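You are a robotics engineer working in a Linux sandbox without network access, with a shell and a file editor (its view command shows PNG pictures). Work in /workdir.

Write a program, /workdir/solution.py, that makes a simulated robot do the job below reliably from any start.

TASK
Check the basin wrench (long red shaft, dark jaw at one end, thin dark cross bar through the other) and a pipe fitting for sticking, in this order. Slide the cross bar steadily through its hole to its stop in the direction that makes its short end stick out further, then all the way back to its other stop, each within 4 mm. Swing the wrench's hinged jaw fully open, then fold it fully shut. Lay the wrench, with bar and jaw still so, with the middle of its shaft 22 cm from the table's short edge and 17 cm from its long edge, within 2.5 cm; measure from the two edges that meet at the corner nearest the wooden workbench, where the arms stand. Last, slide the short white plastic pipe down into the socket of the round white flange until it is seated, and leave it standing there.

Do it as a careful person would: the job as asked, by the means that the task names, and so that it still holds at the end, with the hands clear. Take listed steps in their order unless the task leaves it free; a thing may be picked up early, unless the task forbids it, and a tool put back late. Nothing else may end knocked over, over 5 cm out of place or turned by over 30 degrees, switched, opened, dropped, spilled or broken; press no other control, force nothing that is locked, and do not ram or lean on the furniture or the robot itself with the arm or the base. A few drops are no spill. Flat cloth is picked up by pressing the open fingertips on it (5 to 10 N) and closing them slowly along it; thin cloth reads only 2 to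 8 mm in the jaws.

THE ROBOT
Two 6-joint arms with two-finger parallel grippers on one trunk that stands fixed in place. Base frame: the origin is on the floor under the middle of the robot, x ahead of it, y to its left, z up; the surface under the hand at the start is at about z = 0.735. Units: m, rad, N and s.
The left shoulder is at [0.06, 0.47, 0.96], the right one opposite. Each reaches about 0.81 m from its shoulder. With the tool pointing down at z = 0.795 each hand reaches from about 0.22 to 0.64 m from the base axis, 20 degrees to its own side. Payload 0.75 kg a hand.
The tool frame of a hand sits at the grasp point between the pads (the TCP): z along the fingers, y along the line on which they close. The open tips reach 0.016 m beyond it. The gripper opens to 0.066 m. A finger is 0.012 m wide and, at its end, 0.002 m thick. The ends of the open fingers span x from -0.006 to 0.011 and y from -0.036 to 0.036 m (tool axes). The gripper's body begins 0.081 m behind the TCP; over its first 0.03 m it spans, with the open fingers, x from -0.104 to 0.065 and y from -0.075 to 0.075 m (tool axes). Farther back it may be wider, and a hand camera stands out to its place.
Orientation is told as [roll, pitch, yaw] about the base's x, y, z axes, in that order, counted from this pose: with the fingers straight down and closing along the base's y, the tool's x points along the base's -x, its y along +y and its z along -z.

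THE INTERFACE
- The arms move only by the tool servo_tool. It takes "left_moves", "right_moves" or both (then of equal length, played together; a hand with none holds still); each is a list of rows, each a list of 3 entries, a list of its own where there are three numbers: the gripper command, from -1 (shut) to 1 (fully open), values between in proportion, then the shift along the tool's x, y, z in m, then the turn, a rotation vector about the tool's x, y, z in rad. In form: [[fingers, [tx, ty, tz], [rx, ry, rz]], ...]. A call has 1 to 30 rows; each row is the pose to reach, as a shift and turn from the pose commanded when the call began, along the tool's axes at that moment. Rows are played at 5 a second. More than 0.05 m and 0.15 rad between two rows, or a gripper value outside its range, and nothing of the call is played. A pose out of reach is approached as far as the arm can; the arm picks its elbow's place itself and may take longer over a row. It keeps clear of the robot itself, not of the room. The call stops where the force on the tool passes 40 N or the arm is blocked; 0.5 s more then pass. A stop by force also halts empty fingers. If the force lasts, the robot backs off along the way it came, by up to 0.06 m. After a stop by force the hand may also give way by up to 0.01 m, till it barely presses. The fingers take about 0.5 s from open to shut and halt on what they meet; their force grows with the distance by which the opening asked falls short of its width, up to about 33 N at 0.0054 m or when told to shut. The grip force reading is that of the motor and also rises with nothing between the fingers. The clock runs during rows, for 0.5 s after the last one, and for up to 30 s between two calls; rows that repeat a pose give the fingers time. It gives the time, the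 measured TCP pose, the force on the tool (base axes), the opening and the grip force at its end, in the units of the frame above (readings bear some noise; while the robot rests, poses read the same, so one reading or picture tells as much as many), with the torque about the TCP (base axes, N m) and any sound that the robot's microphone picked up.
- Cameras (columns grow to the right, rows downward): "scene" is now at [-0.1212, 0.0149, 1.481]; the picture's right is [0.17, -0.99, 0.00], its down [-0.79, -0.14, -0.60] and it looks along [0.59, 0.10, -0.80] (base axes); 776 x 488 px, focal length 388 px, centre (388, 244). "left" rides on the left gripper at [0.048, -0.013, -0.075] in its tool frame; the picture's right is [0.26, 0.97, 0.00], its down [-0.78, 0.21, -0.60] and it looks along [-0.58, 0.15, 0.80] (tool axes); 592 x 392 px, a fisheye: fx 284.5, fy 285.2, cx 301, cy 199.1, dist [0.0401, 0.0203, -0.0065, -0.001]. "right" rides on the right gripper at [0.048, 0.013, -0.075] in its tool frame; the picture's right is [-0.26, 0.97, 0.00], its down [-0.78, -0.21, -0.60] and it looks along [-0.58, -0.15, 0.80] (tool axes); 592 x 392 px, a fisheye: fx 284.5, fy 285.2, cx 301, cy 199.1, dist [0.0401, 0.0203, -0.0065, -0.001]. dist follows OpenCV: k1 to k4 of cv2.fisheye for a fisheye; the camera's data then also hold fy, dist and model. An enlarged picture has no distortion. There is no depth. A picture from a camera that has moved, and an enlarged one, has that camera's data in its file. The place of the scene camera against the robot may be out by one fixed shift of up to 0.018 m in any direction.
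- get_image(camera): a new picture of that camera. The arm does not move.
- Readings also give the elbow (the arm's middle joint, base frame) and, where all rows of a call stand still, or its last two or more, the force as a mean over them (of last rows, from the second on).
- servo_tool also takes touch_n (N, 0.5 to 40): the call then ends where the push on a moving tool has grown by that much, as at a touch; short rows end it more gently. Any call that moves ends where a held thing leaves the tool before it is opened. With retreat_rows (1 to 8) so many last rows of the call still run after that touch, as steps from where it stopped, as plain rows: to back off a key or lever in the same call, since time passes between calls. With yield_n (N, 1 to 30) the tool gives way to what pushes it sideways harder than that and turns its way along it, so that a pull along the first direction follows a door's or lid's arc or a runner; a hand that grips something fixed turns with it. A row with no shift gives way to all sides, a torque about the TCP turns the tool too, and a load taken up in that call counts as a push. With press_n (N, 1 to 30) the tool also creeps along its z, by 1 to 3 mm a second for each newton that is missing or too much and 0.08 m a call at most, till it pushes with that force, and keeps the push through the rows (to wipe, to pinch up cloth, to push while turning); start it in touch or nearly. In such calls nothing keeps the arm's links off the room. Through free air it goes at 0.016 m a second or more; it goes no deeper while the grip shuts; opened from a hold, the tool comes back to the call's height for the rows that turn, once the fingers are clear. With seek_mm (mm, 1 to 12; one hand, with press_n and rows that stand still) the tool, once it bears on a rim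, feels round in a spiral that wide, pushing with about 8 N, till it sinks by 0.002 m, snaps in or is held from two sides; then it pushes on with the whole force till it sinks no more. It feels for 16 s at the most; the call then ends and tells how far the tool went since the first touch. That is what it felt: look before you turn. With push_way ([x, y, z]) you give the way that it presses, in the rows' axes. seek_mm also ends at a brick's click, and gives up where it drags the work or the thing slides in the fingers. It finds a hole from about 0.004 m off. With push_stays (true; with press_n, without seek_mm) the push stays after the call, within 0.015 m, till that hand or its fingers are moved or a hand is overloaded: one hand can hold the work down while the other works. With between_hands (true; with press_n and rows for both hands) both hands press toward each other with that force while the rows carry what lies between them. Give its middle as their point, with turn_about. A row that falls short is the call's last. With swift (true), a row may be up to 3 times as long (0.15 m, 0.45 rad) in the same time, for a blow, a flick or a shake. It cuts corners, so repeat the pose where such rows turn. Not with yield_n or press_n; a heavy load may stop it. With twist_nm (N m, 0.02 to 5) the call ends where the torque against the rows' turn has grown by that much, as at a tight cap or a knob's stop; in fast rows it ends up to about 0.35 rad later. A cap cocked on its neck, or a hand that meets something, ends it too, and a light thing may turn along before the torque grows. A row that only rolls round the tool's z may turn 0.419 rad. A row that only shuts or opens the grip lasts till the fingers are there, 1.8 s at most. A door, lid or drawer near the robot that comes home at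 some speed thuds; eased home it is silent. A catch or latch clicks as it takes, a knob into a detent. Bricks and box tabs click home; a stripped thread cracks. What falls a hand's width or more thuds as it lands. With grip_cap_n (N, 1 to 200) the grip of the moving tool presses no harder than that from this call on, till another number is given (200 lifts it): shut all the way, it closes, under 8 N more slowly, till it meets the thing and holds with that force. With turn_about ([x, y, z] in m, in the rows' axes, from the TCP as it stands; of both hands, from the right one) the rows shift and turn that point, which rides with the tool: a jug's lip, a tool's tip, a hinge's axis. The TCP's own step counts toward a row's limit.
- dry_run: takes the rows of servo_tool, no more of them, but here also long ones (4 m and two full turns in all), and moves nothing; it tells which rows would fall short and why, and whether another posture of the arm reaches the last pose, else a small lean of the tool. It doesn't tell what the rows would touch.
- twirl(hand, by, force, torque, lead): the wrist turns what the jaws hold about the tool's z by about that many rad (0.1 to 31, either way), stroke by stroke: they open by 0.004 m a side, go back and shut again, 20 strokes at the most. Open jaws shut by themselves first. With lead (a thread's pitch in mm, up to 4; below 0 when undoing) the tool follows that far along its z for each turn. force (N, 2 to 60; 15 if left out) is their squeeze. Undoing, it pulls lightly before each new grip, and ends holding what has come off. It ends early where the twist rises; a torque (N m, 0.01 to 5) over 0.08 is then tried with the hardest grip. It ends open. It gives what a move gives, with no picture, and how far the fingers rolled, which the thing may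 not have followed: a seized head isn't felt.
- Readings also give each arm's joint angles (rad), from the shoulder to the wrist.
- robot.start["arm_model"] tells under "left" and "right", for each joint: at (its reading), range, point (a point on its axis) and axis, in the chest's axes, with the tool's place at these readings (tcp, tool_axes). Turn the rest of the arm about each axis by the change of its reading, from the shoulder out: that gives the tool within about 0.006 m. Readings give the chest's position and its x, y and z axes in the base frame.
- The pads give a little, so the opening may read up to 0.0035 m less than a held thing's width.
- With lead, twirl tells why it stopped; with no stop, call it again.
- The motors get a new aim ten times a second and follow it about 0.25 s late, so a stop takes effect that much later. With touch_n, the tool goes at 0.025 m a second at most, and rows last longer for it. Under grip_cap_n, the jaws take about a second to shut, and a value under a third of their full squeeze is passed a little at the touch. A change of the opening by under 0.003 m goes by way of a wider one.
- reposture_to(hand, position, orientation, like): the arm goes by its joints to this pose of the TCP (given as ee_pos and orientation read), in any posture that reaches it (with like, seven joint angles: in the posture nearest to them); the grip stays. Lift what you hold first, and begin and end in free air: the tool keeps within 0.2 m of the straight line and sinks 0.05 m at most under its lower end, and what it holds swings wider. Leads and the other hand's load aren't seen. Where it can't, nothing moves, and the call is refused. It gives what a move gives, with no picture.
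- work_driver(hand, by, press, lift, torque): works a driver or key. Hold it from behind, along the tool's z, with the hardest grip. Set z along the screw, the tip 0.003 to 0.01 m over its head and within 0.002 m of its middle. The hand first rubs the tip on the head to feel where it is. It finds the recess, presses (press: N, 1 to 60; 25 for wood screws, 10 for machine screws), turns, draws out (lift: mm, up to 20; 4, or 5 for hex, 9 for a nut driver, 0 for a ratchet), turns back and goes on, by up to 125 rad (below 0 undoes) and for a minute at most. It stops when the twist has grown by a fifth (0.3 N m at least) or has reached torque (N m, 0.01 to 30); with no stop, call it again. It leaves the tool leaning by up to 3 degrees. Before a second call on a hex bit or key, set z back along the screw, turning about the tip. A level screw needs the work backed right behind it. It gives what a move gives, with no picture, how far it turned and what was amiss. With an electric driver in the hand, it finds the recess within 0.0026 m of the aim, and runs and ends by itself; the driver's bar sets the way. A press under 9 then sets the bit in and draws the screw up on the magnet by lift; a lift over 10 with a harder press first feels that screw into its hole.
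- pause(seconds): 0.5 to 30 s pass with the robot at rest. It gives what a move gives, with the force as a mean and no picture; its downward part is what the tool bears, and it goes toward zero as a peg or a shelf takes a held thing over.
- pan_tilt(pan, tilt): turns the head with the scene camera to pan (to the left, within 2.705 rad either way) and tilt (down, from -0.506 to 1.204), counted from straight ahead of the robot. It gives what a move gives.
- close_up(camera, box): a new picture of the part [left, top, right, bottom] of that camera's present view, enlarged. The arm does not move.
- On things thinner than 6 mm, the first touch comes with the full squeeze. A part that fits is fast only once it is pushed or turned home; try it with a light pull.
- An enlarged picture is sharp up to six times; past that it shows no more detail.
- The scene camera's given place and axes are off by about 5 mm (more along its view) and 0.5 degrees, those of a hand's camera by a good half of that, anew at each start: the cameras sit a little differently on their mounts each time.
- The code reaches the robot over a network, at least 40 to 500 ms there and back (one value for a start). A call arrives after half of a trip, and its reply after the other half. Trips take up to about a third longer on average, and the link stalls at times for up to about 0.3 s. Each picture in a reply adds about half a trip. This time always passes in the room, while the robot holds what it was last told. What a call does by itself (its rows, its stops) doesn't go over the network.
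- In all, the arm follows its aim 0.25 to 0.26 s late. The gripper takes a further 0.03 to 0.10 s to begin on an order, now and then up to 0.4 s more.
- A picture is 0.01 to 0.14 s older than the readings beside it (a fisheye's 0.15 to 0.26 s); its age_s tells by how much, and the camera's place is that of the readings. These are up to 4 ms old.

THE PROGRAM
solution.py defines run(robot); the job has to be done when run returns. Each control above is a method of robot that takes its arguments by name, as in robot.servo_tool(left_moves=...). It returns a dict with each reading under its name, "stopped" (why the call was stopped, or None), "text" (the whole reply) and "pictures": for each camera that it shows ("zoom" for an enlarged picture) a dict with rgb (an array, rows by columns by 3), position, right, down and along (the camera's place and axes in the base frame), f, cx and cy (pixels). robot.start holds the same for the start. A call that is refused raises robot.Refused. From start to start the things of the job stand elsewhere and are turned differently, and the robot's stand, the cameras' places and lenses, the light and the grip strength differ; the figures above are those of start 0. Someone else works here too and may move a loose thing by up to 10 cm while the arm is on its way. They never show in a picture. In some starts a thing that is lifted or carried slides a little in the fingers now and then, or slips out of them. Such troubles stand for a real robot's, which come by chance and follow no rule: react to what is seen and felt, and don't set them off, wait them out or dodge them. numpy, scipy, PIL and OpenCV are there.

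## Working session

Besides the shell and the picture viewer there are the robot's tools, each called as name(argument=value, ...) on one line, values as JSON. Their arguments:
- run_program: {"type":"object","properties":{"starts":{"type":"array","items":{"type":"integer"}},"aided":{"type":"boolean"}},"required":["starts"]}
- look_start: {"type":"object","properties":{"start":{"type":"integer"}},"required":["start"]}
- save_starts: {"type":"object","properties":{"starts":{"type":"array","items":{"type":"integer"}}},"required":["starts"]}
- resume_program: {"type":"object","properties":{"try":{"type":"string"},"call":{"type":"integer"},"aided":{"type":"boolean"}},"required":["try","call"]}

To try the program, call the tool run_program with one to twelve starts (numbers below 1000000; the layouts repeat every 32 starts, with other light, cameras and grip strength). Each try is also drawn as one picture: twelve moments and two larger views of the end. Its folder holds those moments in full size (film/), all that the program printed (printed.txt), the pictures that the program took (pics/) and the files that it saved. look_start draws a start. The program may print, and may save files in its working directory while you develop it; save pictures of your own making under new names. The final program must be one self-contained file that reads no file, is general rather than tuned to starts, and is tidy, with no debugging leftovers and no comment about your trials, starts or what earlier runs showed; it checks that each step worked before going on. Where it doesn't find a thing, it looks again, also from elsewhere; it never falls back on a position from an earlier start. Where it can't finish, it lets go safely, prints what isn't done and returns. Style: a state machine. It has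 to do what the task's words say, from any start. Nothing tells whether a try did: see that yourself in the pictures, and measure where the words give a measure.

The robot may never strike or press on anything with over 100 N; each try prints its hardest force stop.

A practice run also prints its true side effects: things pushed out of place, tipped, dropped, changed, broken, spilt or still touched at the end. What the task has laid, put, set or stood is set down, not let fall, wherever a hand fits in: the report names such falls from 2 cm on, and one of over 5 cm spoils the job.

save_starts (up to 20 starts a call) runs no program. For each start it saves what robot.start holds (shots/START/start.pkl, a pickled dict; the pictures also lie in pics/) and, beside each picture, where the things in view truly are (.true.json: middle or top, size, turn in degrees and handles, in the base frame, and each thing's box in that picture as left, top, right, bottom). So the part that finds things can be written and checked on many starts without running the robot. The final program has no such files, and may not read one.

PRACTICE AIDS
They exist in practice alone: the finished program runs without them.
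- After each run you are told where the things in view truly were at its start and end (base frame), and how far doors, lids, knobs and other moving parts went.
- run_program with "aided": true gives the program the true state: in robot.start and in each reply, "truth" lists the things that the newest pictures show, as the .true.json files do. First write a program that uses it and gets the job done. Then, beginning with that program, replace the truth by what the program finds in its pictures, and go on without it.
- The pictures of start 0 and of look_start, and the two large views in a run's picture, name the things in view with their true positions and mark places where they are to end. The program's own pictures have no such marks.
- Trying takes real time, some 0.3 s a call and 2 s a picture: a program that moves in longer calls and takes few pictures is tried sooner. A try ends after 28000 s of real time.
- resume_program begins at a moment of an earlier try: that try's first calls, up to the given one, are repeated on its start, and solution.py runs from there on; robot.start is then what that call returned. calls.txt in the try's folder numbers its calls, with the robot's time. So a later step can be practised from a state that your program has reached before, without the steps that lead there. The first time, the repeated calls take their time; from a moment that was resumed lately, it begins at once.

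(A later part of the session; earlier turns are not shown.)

View /workdir/scratch/o.png

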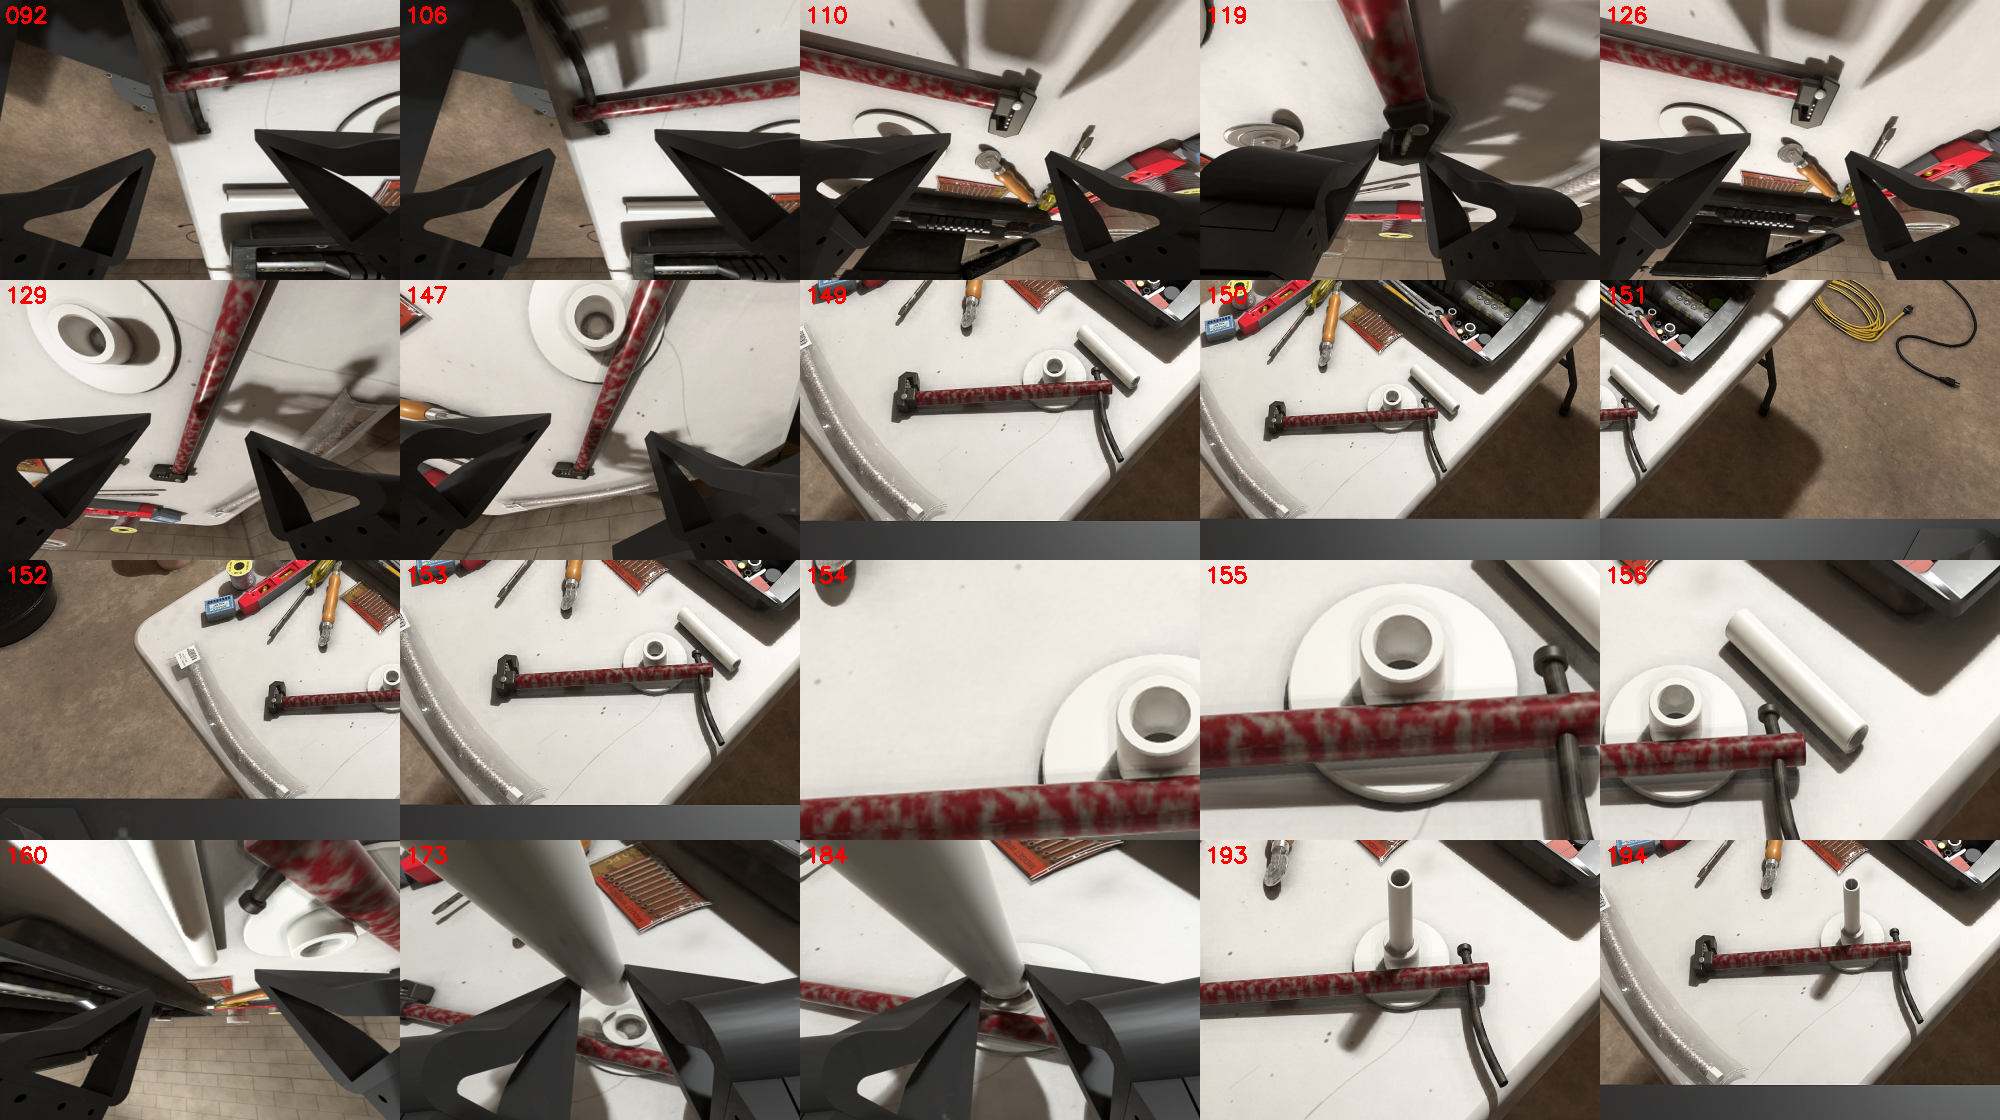

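```bash
cd /workdir && ls runs | tail -20 && wc -l src/*.py solution.py && cat runs/073_start461/out.txt | head -40
```

```text
072_start444
072_start445
072_start446
072_start447
072_start448
072_start449
072_start450
072_start451
073_start452
073_start453
073_start454
073_start455
073_start456
073_start457
073_start458
073_start459
073_start460
073_start461
073_start462
073_start463
   182 src/a_geo.py
   140 src/b_fit.py
   342 src/c_arm.py
   350 src/d_things.py
   181 src/e_bench.py
   260 src/f_plan.py
   534 src/g_job.py
    73 src/z_dev.py
  1943 solution.py
  4005 totalcat: runs/073_start461/out.txt: No such file or directory
```

```bash
cd /workdir && cat src/g_job.py
```

```text
# ---------------------------------------------------------------- the job

CALIBRATION_VIEWS = [(0.24, 0, 0, 0), (0.24, 0.9, -0.3, 0), (0.26, 1.2, -0.2, -0.35), (0.22, 0.3, -0.5, 0.3), (0.28, -0.3, 0, -0.3),
                     (0.24, -1.0, -0.2, 0.3), (0.22, -0.8, -0.4, 0), (0.26, 0, -0.6, 0)]
CAMERA_LIFTS = (0, 0.016, -0.016, 0.032, -0.032)
SLACK = {SLIDE: 0.002, ANGLE: np.radians(3)}
BAR_OVERSHOOT, JAW_OVERSHOOT = 0.011, np.radians(4)
BAR_PRESS, TOUCH = 9.0, 3.5
GOAL_SLACK = 0.016
FLANGE_LEEWAY = 0.04
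PIPE_BOX = (120, 0, 480, 340)
ENTRY_SHORT, ENTRY_STEP, ENTRY_WEAVE, ENTRY_DEPTH = 0.004, 0.002, 0.03, 0.003
TRIES = 7


class Job:
    """A state machine: each state does a piece of work and returns the next state."""

    def __init__(self, robot):
        self.robot = robot
        self.arms = [Arm(robot, side) for side in ('left', 'right')]
        self.bench = Bench(robot)
        self.wrench, self.flange, self.pipe = self.bench.things
        self.planner = Planner(self.bench, [])
        self.steps = {self.slide_bar_out: 'slide the cross bar out to its stop',
                      self.slide_bar_back: 'slide the cross bar back to its other stop',
                      self.swing_jaw: 'swing the jaw open and fold it shut',
                      self.lay_wrench: 'lay the wrench at its place',
                      self.check_wrench: 'check that the bar and the jaw have stayed at their stops',
                      self.seat_pipe: 'seat the pipe in the flange'}
        self.done = set()
        self.visits = collections.Counter()
        self.out = list(self.arms)
        self.in_hand = self.held_pipe = self.socket = None
        self.flange_home = None
        self.pipe_may_stand = False

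    def run(self):
        self.run_from(self.set_up)  # dev
    def run_from(self, state):  # dev
        state = self.set_up  # final
        while state is not None:
            checkpoint(self, state.__name__)  # dev
            self.visits[state] += 1
            if self.visits[state] > TRIES * (4 if state in (self.survey, self.recover) else 1):
                state = self.give_up
            log('==', state.__name__, report(self.robot))  # dev
            try:
                state = state()
                save_kept()  # dev
            except (Trouble, self.robot.Refused) as trouble:
                print('Trouble:', trouble)
                save_kept()  # dev
                state = self.recover

    def next_step(self):
        return next((step for step in self.steps if step not in self.done), self.check_all)

    def finish(self, step):
        self.done.add(step)
        self.planner.tried.clear()

    # ------------------------------------------------------------ states

    def set_up(self):
        """Finds the table, the wrench and its goal; each try looks another way."""
        bench = self.bench
        self.park()
        bench.find_table((0.0, 0.3, -0.3)[(self.visits[self.set_up] - 1) % 3])
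        tiles = bench.tiles()
        if not any(bench.find(self.wrench, bench.lifted(tiles, lift), bench.middles, 0.25) for lift in CAMERA_LIFTS):
            raise Trouble('the wrench is not found')
        bench.find_goal(tiles)
        bench.find(self.flange, tiles, bench.middles, 0.25)
        bench.map_clutter(tiles)
        return self.calibrate

    def calibrate(self):
        """Calibrates the arms that reach the work, and lines them up with the scene camera by the things that both see."""
        bench = self.bench
        for arm in self.arms:
            if arm in self.planner.arms or norm((bench.goal - arm.shoulder)[:2]) > 0.7:
                continue
            marks = [(thing, thing.x) for thing in (self.wrench, self.flange) if bench.confirm(thing)]
            target = (bench.goal + self.wrench.x[:3]) / 2
            poses = [arm.viewpoint(target, *view) for view in CALIBRATION_VIEWS]
            views = [self.look_from(arm, T) for T in poses if T is not None]
            self.park()
            if len(views) < 6 or not arm.calibrate(views):
                raise Trouble('the %s arm could not be calibrated' % arm.side)
            self.line_up(arm, views, [thing for thing, x in marks if bench.confirm(thing) and norm((thing.x - x)[:2]) < 0.003])
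            self.planner.arms.append(arm)
        return self.survey

    def survey(self):
        """Finds where everything lies now."""
        bench = self.bench
        self.park()
        tiles = bench.tiles()
        for thing in bench.things:
            if thing is self.pipe and self.pipe_may_stand and self.pipe_stands():
                continue
            if not bench.confirm(thing) and not (bench.find(thing, tiles, bench.middles, 0.25) and bench.confirm(thing)):
                self.sweep(thing)
        if self.flange_home is None or norm((self.flange.x - self.flange_home)[:2]) > FLANGE_LEEWAY + 0.008:
            self.flange_home = self.flange.x
        bench.map_clutter(tiles)
        return self.next_step()

    def slide_bar_out(self):
        return self.slide_bar(self.slide_bar_out, BAR_TRAVEL, BAR_TRAVEL + BAR_OVERSHOOT)

    def slide_bar_back(self):
        return self.slide_bar(self.slide_bar_back, 0.0, -BAR_OVERSHOOT)

    def swing_jaw(self):
        """Swings the jaw to its open stop and back in one grip, for it does not stay open by itself."""
        wrench = self.wrench
        plan = self.plan_with_room(lambda x: self.planner.swinging(x, JAW_TRAVEL + JAW_OVERSHOOT))
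        arm, T = plan.arm, self.grasp(plan)
        self.in_hand = None
        arm.follow(jaw_stroke(wrench.x, T, JAW_TRAVEL + JAW_OVERSHOOT), free=False)
        log('   stroke', arm.width, report(self.robot))  # dev
        wrench.x[ANGLE] = JAW_TRAVEL
        seen = wrench.track([arm.look()]) or self.bench.confirm(wrench)
        wrench.x[ANGLE] = wrap(yaw_of(arm.pose @ inv(plan.hold)) - wrench.x[3])
        log('   open', seen, np.degrees(wrench.x[ANGLE]).round(1), report(self.robot))  # dev
        opened = seen and self.holds(plan) and wrench.x[ANGLE] > JAW_TRAVEL - SLACK[ANGLE]
        arm.follow(jaw_stroke(wrench.x, arm.pose, -JAW_OVERSHOOT), free=False)
        log('   stroke', arm.width, report(self.robot))  # dev
        if self.ends_at(plan, ANGLE, 0.0) and opened:
            self.finish(self.swing_jaw)
        return self.next_step()

    def lay_wrench(self):
        """Clears the wrench's place of the pipe and the flange, then carries it there."""
        planner, wrench, flange, pipe = self.planner, self.wrench, self.flange, self.pipe
        self.plan_with_room(planner.lifting)
        _, berth = planner.berth(self.flange_home)
        if berth is None:
            raise Trouble('the wrench cannot be carried to its place')
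        log('berth', round(_, 2), ((berth[:2] - self.bench.goal[:2]) * 1000).round(), np.degrees(berth[3]).round())  # dev
        taken = wrench.discs(berth) + [0, 0, 0, 0.006]
        moves = [(wrench, berth)]
        if disc_gap(flange.discs(top=False), taken) < -0.002:
            options = planner.places(flange, self.flange_home, FLANGE_LEEWAY, 0.004, 0)
            moves.insert(0, (flange, planner.free_place(flange, options, taken, but=(wrench, pipe), margin=0)[1]))
            taken = np.vstack([taken, flange.discs(moves[0][1])])
        if disc_gap(pipe.discs(top=False), taken) < 0.002:
            moves.insert(0, (pipe, self.pipe_place(taken)[1]))
        for thing, target in moves:
            self.carry(thing, target)
        self.finish(self.lay_wrench)
        return self.check_wrench

    def check_wrench(self):
        """Makes sure of the wrench's place, and that the bar and the jaw have stayed at their stops."""
        wrench = self.wrench
        self.park()
        if not self.bench.confirm(wrench):
            raise Trouble('the wrench is not where it was laid')
        if not self.wrench_lies_right():
            self.done.discard(self.lay_wrench)
        for j, step, point in ((SLIDE, self.slide_bar_back, (-0.115, -0.005, 0)), (ANGLE, self.swing_jaw, (0.13, -0.01, 0))):
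            slack = SLACK[j] * (1.0 if self.visits[self.check_wrench] < 3 else 1.5)
            if not (wrench.seen[j] and wrench.x[j] < slack):
                self.inspect(apply(wrench.pose, point), j)
            if wrench.x[j] > slack:
                self.done -= {step, self.lay_wrench}
        if self.lay_wrench in self.done:
            self.finish(self.check_wrench)
        return self.survey

    def seat_pipe(self):
        """Takes up the pipe, from a better place if need be, and turns it upright by the socket."""
        planner, pipe = self.planner, self.pipe
        plan = planner.seating_cost()(pipe.x)
        if plan.cost > 2.0:
            cost, place = self.pipe_place(np.zeros((0, 4)))
            if cost < 1.5 * (plan.cost - 1):
                self.carry(pipe, place)
                return self.seat_pipe
        arm = plan.arm
        self.grasp(plan)
        _, T = planner.seat(arm, plan.hold)
        self.held_pipe, self.socket = held_frame(inv(plan.hold), T), self.flange.x[:3]
        arm.go(self.over(arm.pose), 0.007)
        self.pipe_may_stand = True
        self.turn_pipe(arm, past_socket(T))
        return self.find_socket

    def find_socket(self):
        """Looks at the held pipe, and at the socket past it."""
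        arm = self.in_hand[0].arm
        arm.go(past_socket(self.hung(arm, PLATE_TOP)), 0.006)
        view = arm.look(PIPE_BOX)
        keep('held', [view], G=self.held_pipe, tool=arm.pose, socket=self.socket, mount=arm.mount)  # dev
        self.sight_pipe(arm, view)
        self.socket = self.sight_socket(arm, view, 1.25)
        log('   off', ((self.pipe_end(arm) - self.socket - Z * BOSS_TOP) * 1000).round(1), report(self.robot).split('|', 3)[-1])  # dev
        keep('insert', [view], G=self.held_pipe, tool=arm.pose, socket=self.socket, mount=arm.mount, first=True)  # dev
        return self.enter_socket

    def enter_socket(self):
        """Dips the low edge of the tilted pipe into the socket, and weaves on toward the far wall till the whole end drops in."""
        arm = self.in_hand[0].arm
        for height in (0.015, 0.007, 0.003, 0):
            arm.go(self.hung(arm, BOSS_TOP + height, ENTRY_TILT, ENTRY_SHORT), 0.004, free=height > 0.005)
        for stage in range(5):
            arm.follow([self.hung(arm, BOSS_TOP - ENTRY_DEPTH - 0.0008 * s, ENTRY_TILT, ENTRY_SHORT - s * ENTRY_STEP)
                        @ frame(turn(Z * ENTRY_WEAVE * np.sin(2 * np.pi * s))) for s in stage + np.linspace(0, 1, 9)], free=False)
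            log('   weave', ((self.pipe_end(arm) - self.socket - Z * BOSS_TOP) * 1000).round(1), report(self.robot).split('|', 3)[-1])  # dev
            if self.pipe_end(arm)[2] < self.socket[2] + BOSS_TOP - ENTRY_DEPTH:
                break
        self.socket = np.r_[self.pipe_end(arm)[:2], self.socket[2]]
        return self.push_home

    def push_home(self):
        """Sets the pipe upright, slides it down till it bears on its seat, and lets go."""
        arm = self.in_hand[0].arm
        arm.go(self.hung(arm, BOSS_TOP - 0.01), 0.002, free=False)
        for height, push, slack in ((BOSS_TOP - 0.014, 0, 0.007), (PLATE_TOP, 0.005, 0.005)):
            T = self.hung(arm, height)
            arm.go(raised(T, -push), 0.002, free=False)
            log('   in', (gap(T, arm.pose) * 1000).round(1), report(self.robot))  # dev
            if arm.pose[2, 3] > T[2, 3] + slack:
                arm.go(raised(arm.pose, 0.04), 0.004)
                return self.find_socket
        socket = self.sight_socket(arm, arm.look(PIPE_BOX), 1.1)
        if norm((socket - self.pipe_end(arm))[:2]) > 0.008:
            raise Trouble('the pipe is not in the socket')
        self.flange.x = np.r_[socket[:2], self.flange.x[2:]]
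        self.let_go(arm, 0.045, -arm.pose[:3, 2])
        arm.go(raised(arm.pose, 0.07))
        return self.check_all

    def check_all(self):
        """With the hands clear, makes sure that everything holds."""
        self.park()
        if not self.pipe_stands():
            raise Trouble('the pipe is not seated')
        if not (self.bench.confirm(self.wrench) and self.wrench_lies_right()):
            self.done.discard(self.check_wrench)
            raise Trouble('the wrench is not at its place')
        print('The job is done.')

    def recover(self):
        self.free_hands()
        if self.bench.goal is None:
            return self.set_up
        return self.survey if self.visits[self.survey] else self.calibrate

    def give_up(self):
        try:
            self.free_hands()
            self.park()
        except (Trouble, self.robot.Refused) as trouble:
            print('Trouble:', trouble)
        print('Not done:', '; '.join(text for step, text in self.steps.items() if step not in self.done) or 'the last check')

    # ------------------------------------------------------------ looking

    def look_from(self, arm, T):
        self.bring(arm, T)
        return arm.look()

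    def line_up(self, arm, views, things):
        """Shifts and turns an arm's frame so that it has these things where the scene camera has them."""
        for thing in things:
            keep('track', views, name=thing.name, x=thing.x, radius=0.06)  # dev
            seen = thing.in_depth(views, 0.06)
            if seen is not None:
                arm.base = flat_frame(*thing.x[:3], thing.x[3] - seen[3]) @ frame(p=-seen[:3])
                log('lined up', arm.side, thing.name, ((thing.x - seen)[:4] * 1000).round(1))  # dev
                return
        raise Trouble('the %s arm could not be lined up with the scene camera' % arm.side)

    def sweep(self, thing):
        """Looks for a thing with the hands' cameras, all over the table within reach, the nearest places first."""
        bench = self.bench
        targets = [bench.goal + (dx, dy, 0) for dx in (-0.17, 0, 0.17) for dy in np.arange(-2, 3) * 0.17]
        for target in sorted(targets, key=lambda p: norm((p - thing.x[:3])[:2])):
            arm = min(self.planner.arms, key=lambda a: norm(a.shoulder - target))
            T = arm.viewpoint(target, 0.25) if bench.table.inside(target) > -0.03 else None
            if T is not None and bench.find(thing, [self.look_from(arm, T)], [target], 0.14):
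                return
        raise Trouble('the %s is not found' % thing.name)

    def inspect(self, point, j):
        """Measures the bar or the jaw from close by."""
        wrench = self.wrench
        options = [(arm.cost([T]) + (arm not in self.out), arm, T) for arm in self.planner.arms for yaw in (0, 0.7, -0.7)
                   for T in [arm.viewpoint(point, 0.19, yaw)] if T is not None]
        for _, arm, T in sorted(options, key=first_of)[:3]:
            if wrench.track([self.look_from(arm, T)]) and wrench.seen[j]:
                return
        raise Trouble('the wrench is unclear')

    def wrench_lies_right(self):
        log('off goal', ((self.wrench.x[:2] - self.bench.goal[:2]) * 1000).round(1))  # dev
        return norm(self.wrench.x[:2] - self.bench.goal[:2]) < GOAL_SLACK

    def pipe_stands(self):
        """Tells, and keeps in mind, whether the scene camera shows the pipe seated."""
        flange = self.flange
        view = self.bench.look(flange.x, 0.14)
        keep('stands', [view], x=flange.x)  # dev
        self.done.discard(self.seat_pipe)
        for dx, dy in itertools.product((0, -0.006, 0.006), repeat=2):
            fit = Fit([view], STANDING, standing_poses, np.r_[flange.x[:2] + (dx, dy), 0, 0, 0], STANDING_SPREAD, flange.reaches)
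            log('   stands', (fit.x * 1000).round(1), [round(float(fit.support(b)), 2) for b in range(3)])  # dev
            if fit.support(0) > 0.5 and fit.support(2) > 0.85 and abs(fit.x[2]) < 0.003:
                self.done.add(self.seat_pipe)
                self.pipe.x = np.r_[fit.x[:2], self.pipe.x[2:]]
                return True
        return False

    # ------------------------------------------------------------ moving

    def bring(self, arm, T):
        """Takes an empty hand to a pose, with the other arm out of the way."""
        self.park(but=arm)
        far = arm not in self.out
        self.out = [arm]
        arm.travel(T, 0.22 if far else 0.14 if self.pipe_may_stand else TALL_CLUTTER + 0.005)

    def park(self, but=None):
        for arm in [arm for arm in self.out if arm is not but]:
            arm.travel(frame(DOWN, (0.3, np.sign(arm.shoulder[1]) * 0.55, 1.05)), 0.25)
            self.out.remove(arm)

    def approach(self, plan):
        """Hovers over a grip till the hand's camera shows that the thing lies still under it. Gives the grip's pose.
        Where the picture is burnt out, the scene camera is believed."""
        if plan.arm is None:
            raise Trouble('no hand can take a grip that is needed')
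        arm, thing = plan.arm, plan.thing
        T = thing.poses(thing.x)[plan.part] @ plan.hold
        log('plan', thing.name, plan.part, round(plan.cost, 2), arm.side, np.degrees(arm.joint_path([T])[0]).round())  # dev
        self.planner.tried.append((arm, T))
        for _ in range(5):
            view = self.look_from(arm, raised(T, HOVER))
            if not thing.track([view]) and not thing.lost_in_glare(view):
                thing.missed()
                raise Trouble('the %s is not where it was' % thing.name)
            last, T = T, thing.poses(thing.x)[plan.part] @ plan.hold
            if norm(gap(last, T)[:3]) < 0.005:
                return T
        raise Trouble('the %s does not lie still' % thing.name)

    def grasp(self, plan):
        """Comes down on a grip, eases off the table if the fingertips bear on it, and shuts them. Gives the pose of the grip as taken."""
        arm, T = plan.arm, self.approach(plan)
        arm.grip(plan.grip.opening)
        arm.go(raised(T, 0.03))
        bearings = []
        for height in (0.02, 0.01, 0):
            bearings.append(arm.bearing)
            arm.go(raised(T, height), 0.005, free=height > 0)
            if arm.pose[2, 3] - T[2, 3] > height + 0.003:
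                arm.go(raised(T, height - 0.001), free=False)
            log('   down', (gap(raised(T, height), arm.pose) * 1000).round(1))  # dev
            if arm.pose[2, 3] - T[2, 3] > height + 0.0045:
                raise Trouble('the fingers came down on something')
        if arm.bearing > np.mean(bearings) + TOUCH:
            log('   touch', bearings, arm.bearing)  # dev
            arm.go(raised(T, arm.pose[2, 3] - T[2, 3] + 0.0015))
        arm.grip(0)
        log('   held', arm.width, (gap(T, arm.pose) * 1000).round(1), report(self.robot))  # dev
        if not self.holds(plan):
            plan.thing.missed()
            raise Trouble('the fingers missed the %s' % plan.thing.name)
        self.in_hand = plan, raised(T, arm.pose[2, 3] - T[2, 3])
        return self.in_hand[1]

    def let_go(self, arm, opening, way=Z):
        arm.relax()
        arm.grip(opening)
        self.in_hand = None
        arm.go(shifted(arm.pose, way * HOVER), 0.012)
        arm.grip(OPEN)

    def holds(self, plan):
        return abs(plan.arm.width - plan.grip.width) < 0.004

    def slide_bar(self, step, stop, beyond):
        """Slides the bar against a stop in one even stroke, pressing it down lightly so that the wrench stays put."""
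        wrench = self.wrench
        plan = self.plan_with_room(lambda x: self.planner.sliding(x, beyond))
        T = self.grasp(plan)
        self.in_hand = None
        pressed = raised(T, -plan.arm.give(BAR_PRESS))
        log('   press', round(plan.arm.give(BAR_PRESS) * 1000, 1))  # dev
        plan.arm.follow([pressed] * 2 + bar_stroke(wrench.x, pressed, beyond), free=False)
        log('   stroke', (gap(bar_stroke(wrench.x, T, beyond)[-1], plan.arm.pose) * 1000).round(1), plan.arm.width, report(self.robot))  # dev
        if self.ends_at(plan, SLIDE, stop):
            self.finish(step)
        return self.next_step()

    def ends_at(self, plan, j, stop):
        """Lets go of the bar or the jaw, and tells whether it is seen at this stop."""
        wrench, point = self.wrench, plan.arm.pose[:3, 3]
        wrench.x[j] = stop
        self.let_go(plan.arm, plan.grip.opening)
        if not (wrench.track([plan.arm.look()]) and wrench.seen[j]):
            self.inspect(point, j)
        return (wrench.x[j] > stop - SLACK[j]) if stop else (wrench.x[j] < SLACK[j])

    def plan_with_room(self, plan_at):
        """The plan for some work on the wrench. Where that is cramped, it is first carried to a better place, well off its goal."""
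        wrench, planner = self.wrench, self.planner
        plan = plan_at(wrench.x)
        if plan.cost > 1.8:
            options = [x for x in planner.places(wrench, wrench.x, 0.2, 0.02, 0.7) if norm(x[:2] - self.bench.goal[:2]) > 0.045]
            cost, place = planner.free_place(wrench, options, np.zeros((0, 4)), lambda x: plan_at(x).cost,
                                             lambda x: 0.4 * planner.swinging(x, JAW_TRAVEL).cost, lambda x: 0.3 * planner.lifting(x).cost)
            log('room', round(plan.cost, 2), round(cost, 2), place)  # dev
            if cost < plan.cost - 0.2:
                self.carry(wrench, place)
                return plan_at(wrench.x)
        return plan

    def pipe_place(self, avoid):
        seating = self.planner.seating_cost()
        options = self.planner.places(self.pipe, self.pipe.x, 0.26, 0.02, 1.5)
        return self.planner.free_place(self.pipe, options, avoid, lambda x: seating(x).cost)

    def carry(self, thing, target):
        """Carries a thing low over the table and sets it down."""
        if target is None:
            raise Trouble('there is no place for the %s' % thing.name)
        plan = self.planner.carrying(thing, target)
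        arm, T = plan.arm, self.grasp(plan)
        _, lift = self.planner.passage(thing, target, self.planner.passages(thing, target), arm, T)
        way = carried(thing, target, T, 0.01 if lift else 0.004, 0.05)
        E = way[-1]
        if lift:
            arm.weight = thing.weight
            arm.go(raised(T, LOW_LIFT), 0.005)
            log('   lifted', lift, (gap(raised(T, LOW_LIFT), arm.pose) * 1000).round(1), report(self.robot))  # dev
            if arm.pose[2, 3] < T[2, 3] + LOW_LIFT / 2:
                arm.strength = arm.moment(arm.q + arm.zero, thing.weight) - 0.4
                raise Trouble('the %s is too heavy at this reach' % thing.name)
            arm.go(raised(T, lift), 0.006)
        arm.follow([raised(P, lift) for P in way], free=lift > 0)
        log('   carried', (gap(raised(E, lift), arm.pose) * 1000).round(1), arm.width, report(self.robot))  # dev
        if not self.holds(plan):
            raise Trouble('the %s has slipped in the fingers' % thing.name)
        if norm(gap(raised(E, lift), arm.pose)[:2]) > 0.012:
            self.planner.blocked.append((thing, lift))
            raise Trouble('the %s caught on something' % thing.name)
        self.in_hand = plan, E
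        arm.go(raised(E, min(lift, 0.007)), 0.004, free=lift > 0)
        arm.go(raised(E, -0.002), 0.0025, free=False)
        log('   set', (gap(E, arm.pose) * 1000).round(1), report(self.robot))  # dev
        self.let_go(arm, plan.grip.opening)
        thing.x = np.r_[target[:4], thing.x[4:]]
        if not thing.track([arm.look()]):
            raise Trouble('the %s is not where it was set down' % thing.name)

    def over(self, T):
        """The pose above a grip of the lying pipe from which it can be turned upright."""
        return raised(T, max(0.035, self.bench.headroom(apply(T @ self.held_pipe, PIPE_SKIN)).max()))

    def turn_pipe(self, arm, T):
        arm.travel(T, 0.045, apply(self.held_pipe, PIPE_SKIN), self.bench.headroom)

    def pipe_end(self, arm):
        return apply(arm.pose @ self.held_pipe, X * PIPE_LENGTH / 2)

    def hung(self, arm, height, tilt=0.0, short=0.0):
        """The tool's pose at which the held pipe's lower end is at this height over the flange's origin.
        The pipe may lean away from the hand, and its end fall short of the middle."""
        T, ahead = arm.pose, heading(arm.pose)
        T = frame(turn(np.cross(Z, ahead) * tilt) @ turn(np.cross((T @ self.held_pipe)[:3, 0], -Z)) @ T[:3, :3], T[:3, 3])
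        return shifted(T, self.socket + Z * height - ahead * short - apply(T @ self.held_pipe, X * PIPE_LENGTH / 2))

    def sight_pipe(self, arm, view):
        """Corrects the pipe's pose in the tool's frame. The pads centre it, but it may have slid or tipped between them."""
        view = copy.copy(view)
        view.pose, view.features = arm.mount, edge_features(view.rgb, 0.5)

        def poses(x):
            return [swung(self.held_pipe, PADS, Y * x[3]) @ frame(turn(Z * x[4]), x[:3])]

        def fit(along, tilt, play):
            return Fit([view], Pipe.bodies, poses, [along, 0, 0, tilt, 0], [0.003, 0.0006, 0.002, play, 0.01], FINE_REACHES[1:])

        firm = [fit(along, 0, 0) for along in np.arange(-7, 8) * 0.002]
        tipped = [fit(along, tilt, 0.03) for along in np.arange(-4, 5) * 0.003 for tilt in np.linspace(-0.65, 0.65, 14)]
        best = max(firm + tipped, key=lambda f: f.support() - 0.4 * min(abs(f.x[3]), 0.3) - 3 * abs(f.x[0]))
        log('   pipe', (best.x * 1000).round(1), round(float(best.support()), 2))  # dev
        if best.support() < 0.55 or not self.holds(self.in_hand[0]):
            raise Trouble('the pipe is not in the fingers as it should be')
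        self.held_pipe = poses(best.x * [1, 0, 1, 1, 0])[0]
        if abs(best.x[3]) > 0.3:
            raise Trouble('the pipe has tipped in the fingers')

    def sight_socket(self, arm, view, least):
        """The flange's place, as this hand sees it past the pipe. Its plate and its boss must have this much support together."""
        flange, pipe_pose = self.flange, view.pose @ inv(arm.mount) @ self.held_pipe
        fit = max((Fit([view], flange.bodies + [Pipe.bodies[0][:1]], lambda x: flange.poses(np.r_[x, 0]) + [pipe_pose],
                       self.socket + (dx, dy, 0), (0.005, 0.005, 0.002), FINE_REACHES)
                   for dx, dy in itertools.product(np.arange(-2, 3) * 0.005, repeat=2)), key=lambda f: f.support(0) + f.support(1))
        log('   socket', ((fit.x - self.socket) * 1000).round(1), [round(float(fit.support(b)), 2) for b in range(2)])  # dev
        if fit.support(0) + fit.support(1) < least:
            raise Trouble('the flange is not where it was')
        return fit.x

    def free_hands(self):
        """Sets down what a hand holds, opens the fingers and lifts them clear."""
        held, self.in_hand = self.in_hand, None
        if held is not None and held[0].arm.width > held[0].grip.width - 0.004:
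            plan, T = held
            arm = plan.arm
            if plan.thing is self.pipe and (arm.pose @ inv(plan.hold))[2, 2] < 0.8:
                arm.go(raised(arm.pose, 0.04), 0.005)
                self.turn_pipe(arm, self.over(T))
            arm.go(raised(T, max(0.0, arm.pose[2, 3] - T[2, 3])), 0.01)
            arm.go(T, 0.003, free=False)
        for arm in self.out:
            if arm.fingers < 1:
                self.let_go(arm, max(arm.width + 0.015, 0.03))


def held_frame(G, T):
    """The held pipe's pose in the tool's frame, with +x toward the end that is down at the tool's pose T, and y along the tool's."""
    axis = G[:3, 0] * -np.sign((T @ G)[2, 0])
    return frame(np.array([axis, Y, np.cross(axis, Y)]).T, G[:3, 3])


def run(robot):
    robot = Spy(robot)  # dev
    Job(robot).run()
```

```bash
cd /workdir && cat src/f_plan.py
```

```text
# ---------------------------------------------------------------- choosing grips and places

HOVER, LOW_LIFT, HIGH_LIFT, BOSS_LIFT = 0.055, 0.018, 0.046, 0.064
TIP_FLOOR = TABLE + 0.0025
ENTRY_TILT = 0.25
HAND_DISCS = np.array([(x, y, -0.081) for x in np.linspace(-0.094, 0.055, 5) for y in np.linspace(-0.065, 0.065, 5)])

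Grip = collections.namedtuple('Grip', 'point closing opening width floor leans rolls')
Plan = collections.namedtuple('Plan', 'cost arm thing part grip hold')
NO_PLAN = Plan(np.inf, *[None] * 5)

BAR_GRIPS = [Grip((-0.1206, -0.0225, -0.001), 0.1, 0.030, 0.0089, TIP_FLOOR + 0.001, (0, -0.15, 0.15), (0, -0.12, 0.12))]
JAW_GRIPS = [Grip((-0.001, -0.028, 0), 0, 0.044, 0.026, TIP_FLOOR + 0.001, (0, -0.2, 0.2, -0.4, 0.4), (0, -0.15, 0.15))]
SHAFT_GRIPS = [Grip((x, 0, 0), np.pi / 2, 0.030, 0.016, TIP_FLOOR - 0.0005, (0, -0.25, 0.25, -0.45, 0.45), (0,))
               for x in (0, -0.008, 0.008)]
BOSS_GRIPS = [Grip((0, 0, 0.022), closing, 0.05, 0.031, TABLE + 0.011, (0, -0.3, 0.3, -0.55, 0.55), (0,))
              for closing in np.arange(0, 3.1, np.pi / 6)]
PIPE_GRIP = Grip((0, 0, 0), np.pi / 2, 0.042, 0.0195, TIP_FLOOR - 0.0005, (0, -0.25, 0.25, -0.5, 0.5), (0, -0.15, 0.15))
CRAMPED_PIPE_GRIPS = [PIPE_GRIP._replace(point=(x, y, 0), opening=0.032, leans=(0, -0.3, 0.3), rolls=(-0.3, 0.3))
                      for y in (0, -0.006, 0.006) for x in (0, -0.03, 0.03)]
SEATING_GRIPS = [PIPE_GRIP._replace(point=(x, 0, 0), leans=(-0.4, -0.55, -0.7)) for x in (-0.018, 0.018)]
CARRYING_GRIPS = {Wrench: SHAFT_GRIPS, Flange: BOSS_GRIPS, Pipe: [PIPE_GRIP] + CRAMPED_PIPE_GRIPS}


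def pinch(point, closing, lean, roll, grip):
    """The tool's pose with the point between the fingers and their lowest corner at the grip's floor."""
    R = turn(Z * (closing - np.pi / 2)) @ turn(X * roll) @ turn(Y * lean) @ DOWN
    lowest = min(R[2] @ [x, y * grip.opening / 2, 0] for x in (-0.005, 0.005) for y in (-1, 1))
    depth = (point[2] + lowest - grip.floor) / -R[2, 2]
    return frame(R, point - R @ [0.004, 0, TIP - depth])


def pinches(part, grip):
    """The ways to take a grip of a part that lies at this pose, each with a cost for its slant."""
    point = apply(part, grip.point)
    for flip, lean, roll in itertools.product((0, np.pi), grip.leans, grip.rolls):
        yield 0.6 * abs(lean) + 2.5 * abs(roll), pinch(point, yaw_of(part) + grip.closing + flip, lean, roll, grip)


def hand_discs(T, opening):
    """The room that the open fingers and the hand's body take."""
    fingers = [(0.003, side * (opening / 2 + out), z, radius) for side in (-1, 1)
               for out, z, radius in ((0.001, TIP, 0.005), (0.003, TIP - 0.008, 0.007), (0.006, TIP - 0.02, 0.01), (0.014, -0.04, 0.018))]
    discs = np.vstack([fingers, np.c_[HAND_DISCS, np.full(len(HAND_DISCS), 0.012)]])
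    return np.c_[apply(T, discs[:, :3]), discs[:, 3]]


def raised(T, height):
    return shifted(T, Z * height)


def bar_stroke(x, T, slide):
    return between(T, shifted(T, turn(Z * x[3]) @ Y * (x[4] - slide)), 0.0018)


def jaw_stroke(x, T, angle):
    pivot = apply(flat_frame(*x[:4]), JAW_PIVOT)
    return [swung(T, pivot, Z * a) for a in np.linspace(0, angle - x[5], int(abs(angle - x[5]) / 0.05) + 2)[1:]]


def stand_gap(discs):
    return (discs[:, 0] - discs[:, 3]).min() - STAND_FRONT


def route(thing, target, n):
    """A thing's places on its way to a target. The way bows out where it would pass close by the robot's stand."""
    s = np.linspace(0, 1, n + 1)[1:]
    way = thing.x + np.outer(s, target - thing.x)
    if min(thing.x[0], target[0]) - thing.size < STAND_FRONT + 0.03:
        way[:, 0] += np.clip([0.03 - stand_gap(thing.discs(x)) for x in way], 0, 0.15 * np.minimum(s, 1 - s))
    return way


def carried(thing, target, T, step, angle):
    """The tool's poses that take a thing along its route, from a grip at T."""
    n = int(max(norm((target - thing.x)[:2]) / step, abs(target[3] - thing.x[3]) / angle)) + 1
    return [flat_frame(*x[:4]) @ inv(thing.pose) @ T for x in route(thing, target, n)]


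def upright(place, azimuth):
    """The pose of the pipe with its +x end down at a place."""
    R = turn(Z * azimuth)
    return frame(np.array([-Z, R @ Y, R @ X]).T, place + Z * PIPE_LENGTH / 2)


def end_down(hold):
    """A hold on the pipe, in that frame of the pipe whose +x end the fingers point to; that end goes into the socket."""
    return hold if hold[0, 2] > 0 else flat_frame(0, 0, 0, np.pi) @ hold


def heading(T):
    """The level way in which the fingers point."""
    return unit(T[:3, 2] * [1, 1, 0])


def past_socket(T):
    """The tool's pose, from the one T with the pipe seated, at which its camera sees the whole socket in front of the pipe."""
    return shifted(T, heading(T) * 0.022 + Z * 0.045)


def cheapest(options, rough, *finer, most=250):
    """The option with the least sum of costs, and that sum. The finer costs are reckoned only while an option may still win."""
    best, least = None, np.inf
    for cost, option in sorted(((rough(option), option) for option in options), key=first_of)[:most]:
        for more in finer:
            if cost < least - 0.05:
                cost += more(option)
            else:
                break
        else:
            if cost < least:
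                best, least = option, cost
    return least, best


class Planner:
    """Weighs arms, grips and places. A cost under 1 is easy; over 2, something is in the way or hard to reach."""

    def __init__(self, bench, arms):
        self.bench, self.arms = bench, arms
        self.tried, self.blocked = [], []

    def grudge(self, arm, T):
        return sum(other is arm and norm(gap(T, F) * [10, 10, 10, 1, 1, 1]) < 0.2 for other, F in self.tried) * 0.6

    def plan(self, thing, x, body, grips, motion, more=None):
        """The best arm and grip for a motion, which gives the tool's poses that follow the pose of the grip.
        A further cost may be given as a function of the arm and that pose."""
        part = thing.poses(x)[body]

        def reach(option):
            arm, _, _, T = option
            poses = motion(T)
            return arm.cost([raised(T, HOVER), T] + poses + [raised(poses[-1], HOVER)]) + self.grudge(arm, T)

        def room(option):
            _, grip, _, T = option
            return self.bench.crowding(np.vstack([hand_discs(P, grip.opening) for P in [T] + motion(T)]), thing, leeway=0.003)

        def rest(option):
            return more(option[0], option[3]) if more else 0.0

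        options = [(arm, grip, slant + 0.03 * k, T) for k, grip in enumerate(grips) for slant, T in pinches(part, grip) for arm in self.arms]
        cost, option = cheapest(options, lambda option: option[2], reach, room, rest)
        if option is None:
            return NO_PLAN
        arm, grip, _, T = option
        return Plan(cost, arm, thing, body, grip, inv(part) @ T)

    def sliding(self, x, slide):
        wrench = self.bench.wrench
        plan = self.plan(wrench, x, 1, BAR_GRIPS, lambda T: bar_stroke(x, T, slide)[-1:])
        swept = wrench.discs(np.r_[x[:4], slide, x[5]], top=False)[len(wrench.room[0]):-len(wrench.room[2])]
        return plan._replace(cost=plan.cost + 0.5 * self.bench.crowding(swept, wrench) + self.jostling(x, [x[ANGLE]]))

    def swinging(self, x, angle):
        plan = self.plan(self.bench.wrench, x, 2, JAW_GRIPS, lambda T: jaw_stroke(x, T, angle)[::-6][::-1])
        return plan._replace(cost=plan.cost + self.jostling(x, np.linspace(0, angle, 4)))

    def jostling(self, x, angles):
        """Grows as the jaw, at these angles, nears the clutter. The wrench shifts a little while it is worked on."""
        wrench = self.bench.wrench
        discs = np.vstack([wrench.discs(np.r_[x[:ANGLE], angle], top=False)[-len(wrench.room[2]):] for angle in angles])
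        return 0.5 * nearness(self.bench.clutter_gap(discs) - 0.01)

    def lifting(self, x):
        wrench = self.bench.wrench
        return self.plan(wrench, x, 0, SHAFT_GRIPS[:1], lambda T: [T], lambda arm, T: 2.5 * (not arm.can_carry([T, raised(T, LOW_LIFT)], wrench.weight)))

    def passages(self, thing, target):
        """The costs and heights for taking a thing past all that lies on its way to a place, the best first. At no height it is drawn.
        The long wrench passes higher over the flange's boss, for an end may dip in the fingers."""
        way = np.vstack([thing.discs(x, top=False) for x in route(thing, target, 11)])
        stand = nearness((stand_gap(way) - 0.004) / 2)
        high = BOSS_LIFT if thing is self.bench.wrench and disc_gap(way, self.bench.flange.discs()[1:]) < 0.004 else HIGH_LIFT
        return sorted((extra + self.bench.crowding(way + [0, 0, lift - 0.008, 0], thing) + self.blocked.count((thing, lift)), lift)
                      for lift, extra in ((LOW_LIFT, 0.2 * stand), (high, 0.6 + stand + self.bench.overhang(thing.discs())), (0, 1.0)))

    def passage(self, thing, target, passages, arm, T):
        """The best of these passages that an arm has the strength for, from a grip at T."""
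        way = [T] + carried(thing, target, T, 0.05, 0.3)
        return next((cost, lift) for cost, lift in passages if not lift or arm.can_carry([T] + [raised(P, lift) for P in way], thing.weight))

    def carrying(self, thing, target):
        """The plan for carrying a thing; its cost leaves out that of the best passage."""
        passages = self.passages(thing, target)
        return self.plan(thing, thing.x, 0, CARRYING_GRIPS[type(thing)], lambda T: carried(thing, target, T, 0.15, 0.8),
                         lambda arm, T: self.passage(thing, target, passages, arm, T)[0] - passages[0][0])

    def seat(self, arm, hold):
        """The cost and the tool's pose for seating the pipe, with the tool at this pose in the pipe's frame."""
        bench, seat = self.bench, self.bench.flange.x[:3] + Z * PLATE_TOP

        def reach(T):
            tilted = raised(swung(T, seat, np.cross(Z, heading(T)) * ENTRY_TILT), BOSS_TOP)
            return arm.cost([past_socket(T), tilted, T, T @ frame(p=-Z * HOVER)])

        poses = [upright(seat, a) @ end_down(hold) for a in np.arange(-np.pi, np.pi, 0.17)]
        return cheapest(poses, lambda T: abs(wrap(np.arctan2(T[1, 2], T[0, 2]) - arm.azimuth(T[:3, 3]))) * 0.2,
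                        lambda T: 2 * nearness((apply(T, HAND_BODY)[:, 2].min() - TABLE - 0.008) / 4),
                        reach, lambda T: bench.crowding(hand_discs(T, 0.03), bench.pipe), most=24)

    def seating_cost(self):
        """A function that gives the plan for seating the pipe from a place."""
        pipe, known = self.bench.pipe, {}

        def seating(x):
            def afterwards(arm, T):
                hold = inv(flat_frame(*x[:4])) @ T
                key = arm.side, *np.round((end_down(hold)[:3, 2:]).ravel(), 3)
                if key not in known:
                    known[key] = self.seat(arm, hold)[0]
                return known[key]

            plan = self.plan(pipe, x, 0, SEATING_GRIPS, lambda T: [T], afterwards)
            return plan._replace(cost=plan.cost + self.bench.overhang(pipe.discs(x)))

        return seating

    def places(self, thing, middle, radius, step, swing, turn_step=0.2):
        s = np.arange(-(radius // step), radius // step + 1) * step
        turns = np.arange(-(swing // turn_step), swing // turn_step + 1) * turn_step
        return [np.r_[middle[:2] + (dx, dy), thing.x[2], thing.x[3] + a, thing.x[4:]]
                for dx, dy, a in itertools.product(s, s, turns) if np.hypot(dx, dy) <= radius]

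    def effort(self, thing, x):
        return 2 * norm((x - thing.x)[:2]) + 0.2 * abs(x[3] - thing.x[3])

    def free_place(self, thing, options, avoid, *finer, but=(), margin=0.006):
        """The cost and the best of these places to carry a thing to, clear of all else and of the discs to avoid."""
        bench = self.bench

        def rough(x):
            discs = thing.discs(x, top=False) + [0, 0, 0, margin]
            return self.effort(thing, x) + bench.exposure(discs) + bench.crowding(discs, thing, *but) + nearness(disc_gap(discs, avoid))

        return cheapest(options, rough, lambda x: self.passages(thing, x)[0][0], *finer, lambda x: self.carrying(thing, x).cost)

    def berth(self, flange_home):
        """How the wrench is to lie at the goal. Being in the way counts against the pipe's and the flange's present places."""
        bench = self.bench
        wrench, pipe, flange = bench.wrench, bench.pipe, bench.flange

        def rough(x):
            discs = wrench.discs(x, top=False)
            in_way = disc_gap(discs, flange.discs())
            shift = max(0.0, PLATE_RADIUS + 0.008 - (norm(discs[:, :2] - flange_home[:2]) - discs[:, 3]).min())
            return (self.effort(wrench, x) + (norm(x[:2] - bench.goal[:2]) / 0.012) ** 2 + 0.1 * bench.exposure(discs)
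                    + nearness(bench.clutter_gap(discs) - 0.006) + min(1.0, nearness(disc_gap(discs, pipe.discs()) - 0.006))
                    + min(nearness(in_way - 0.002), 1 + (shift / 0.032) ** 4))

        def reach(x):
            move, passages = flat_frame(*x[:4]) @ inv(wrench.pose), self.passages(wrench, x)
            ways = [(slant, arm, T) for slant, T in pinches(wrench.pose, SHAFT_GRIPS[0]) for arm in self.arms]
            return cheapest(ways, first_of, lambda way: way[1].cost([way[2], move @ way[2]]),
                            lambda way: self.passage(wrench, x, passages, *way[1:])[0])[0]

        return cheapest(self.places(wrench, bench.goal, 0.0121, 0.004, 1.3, 0.1), rough, reach)
```

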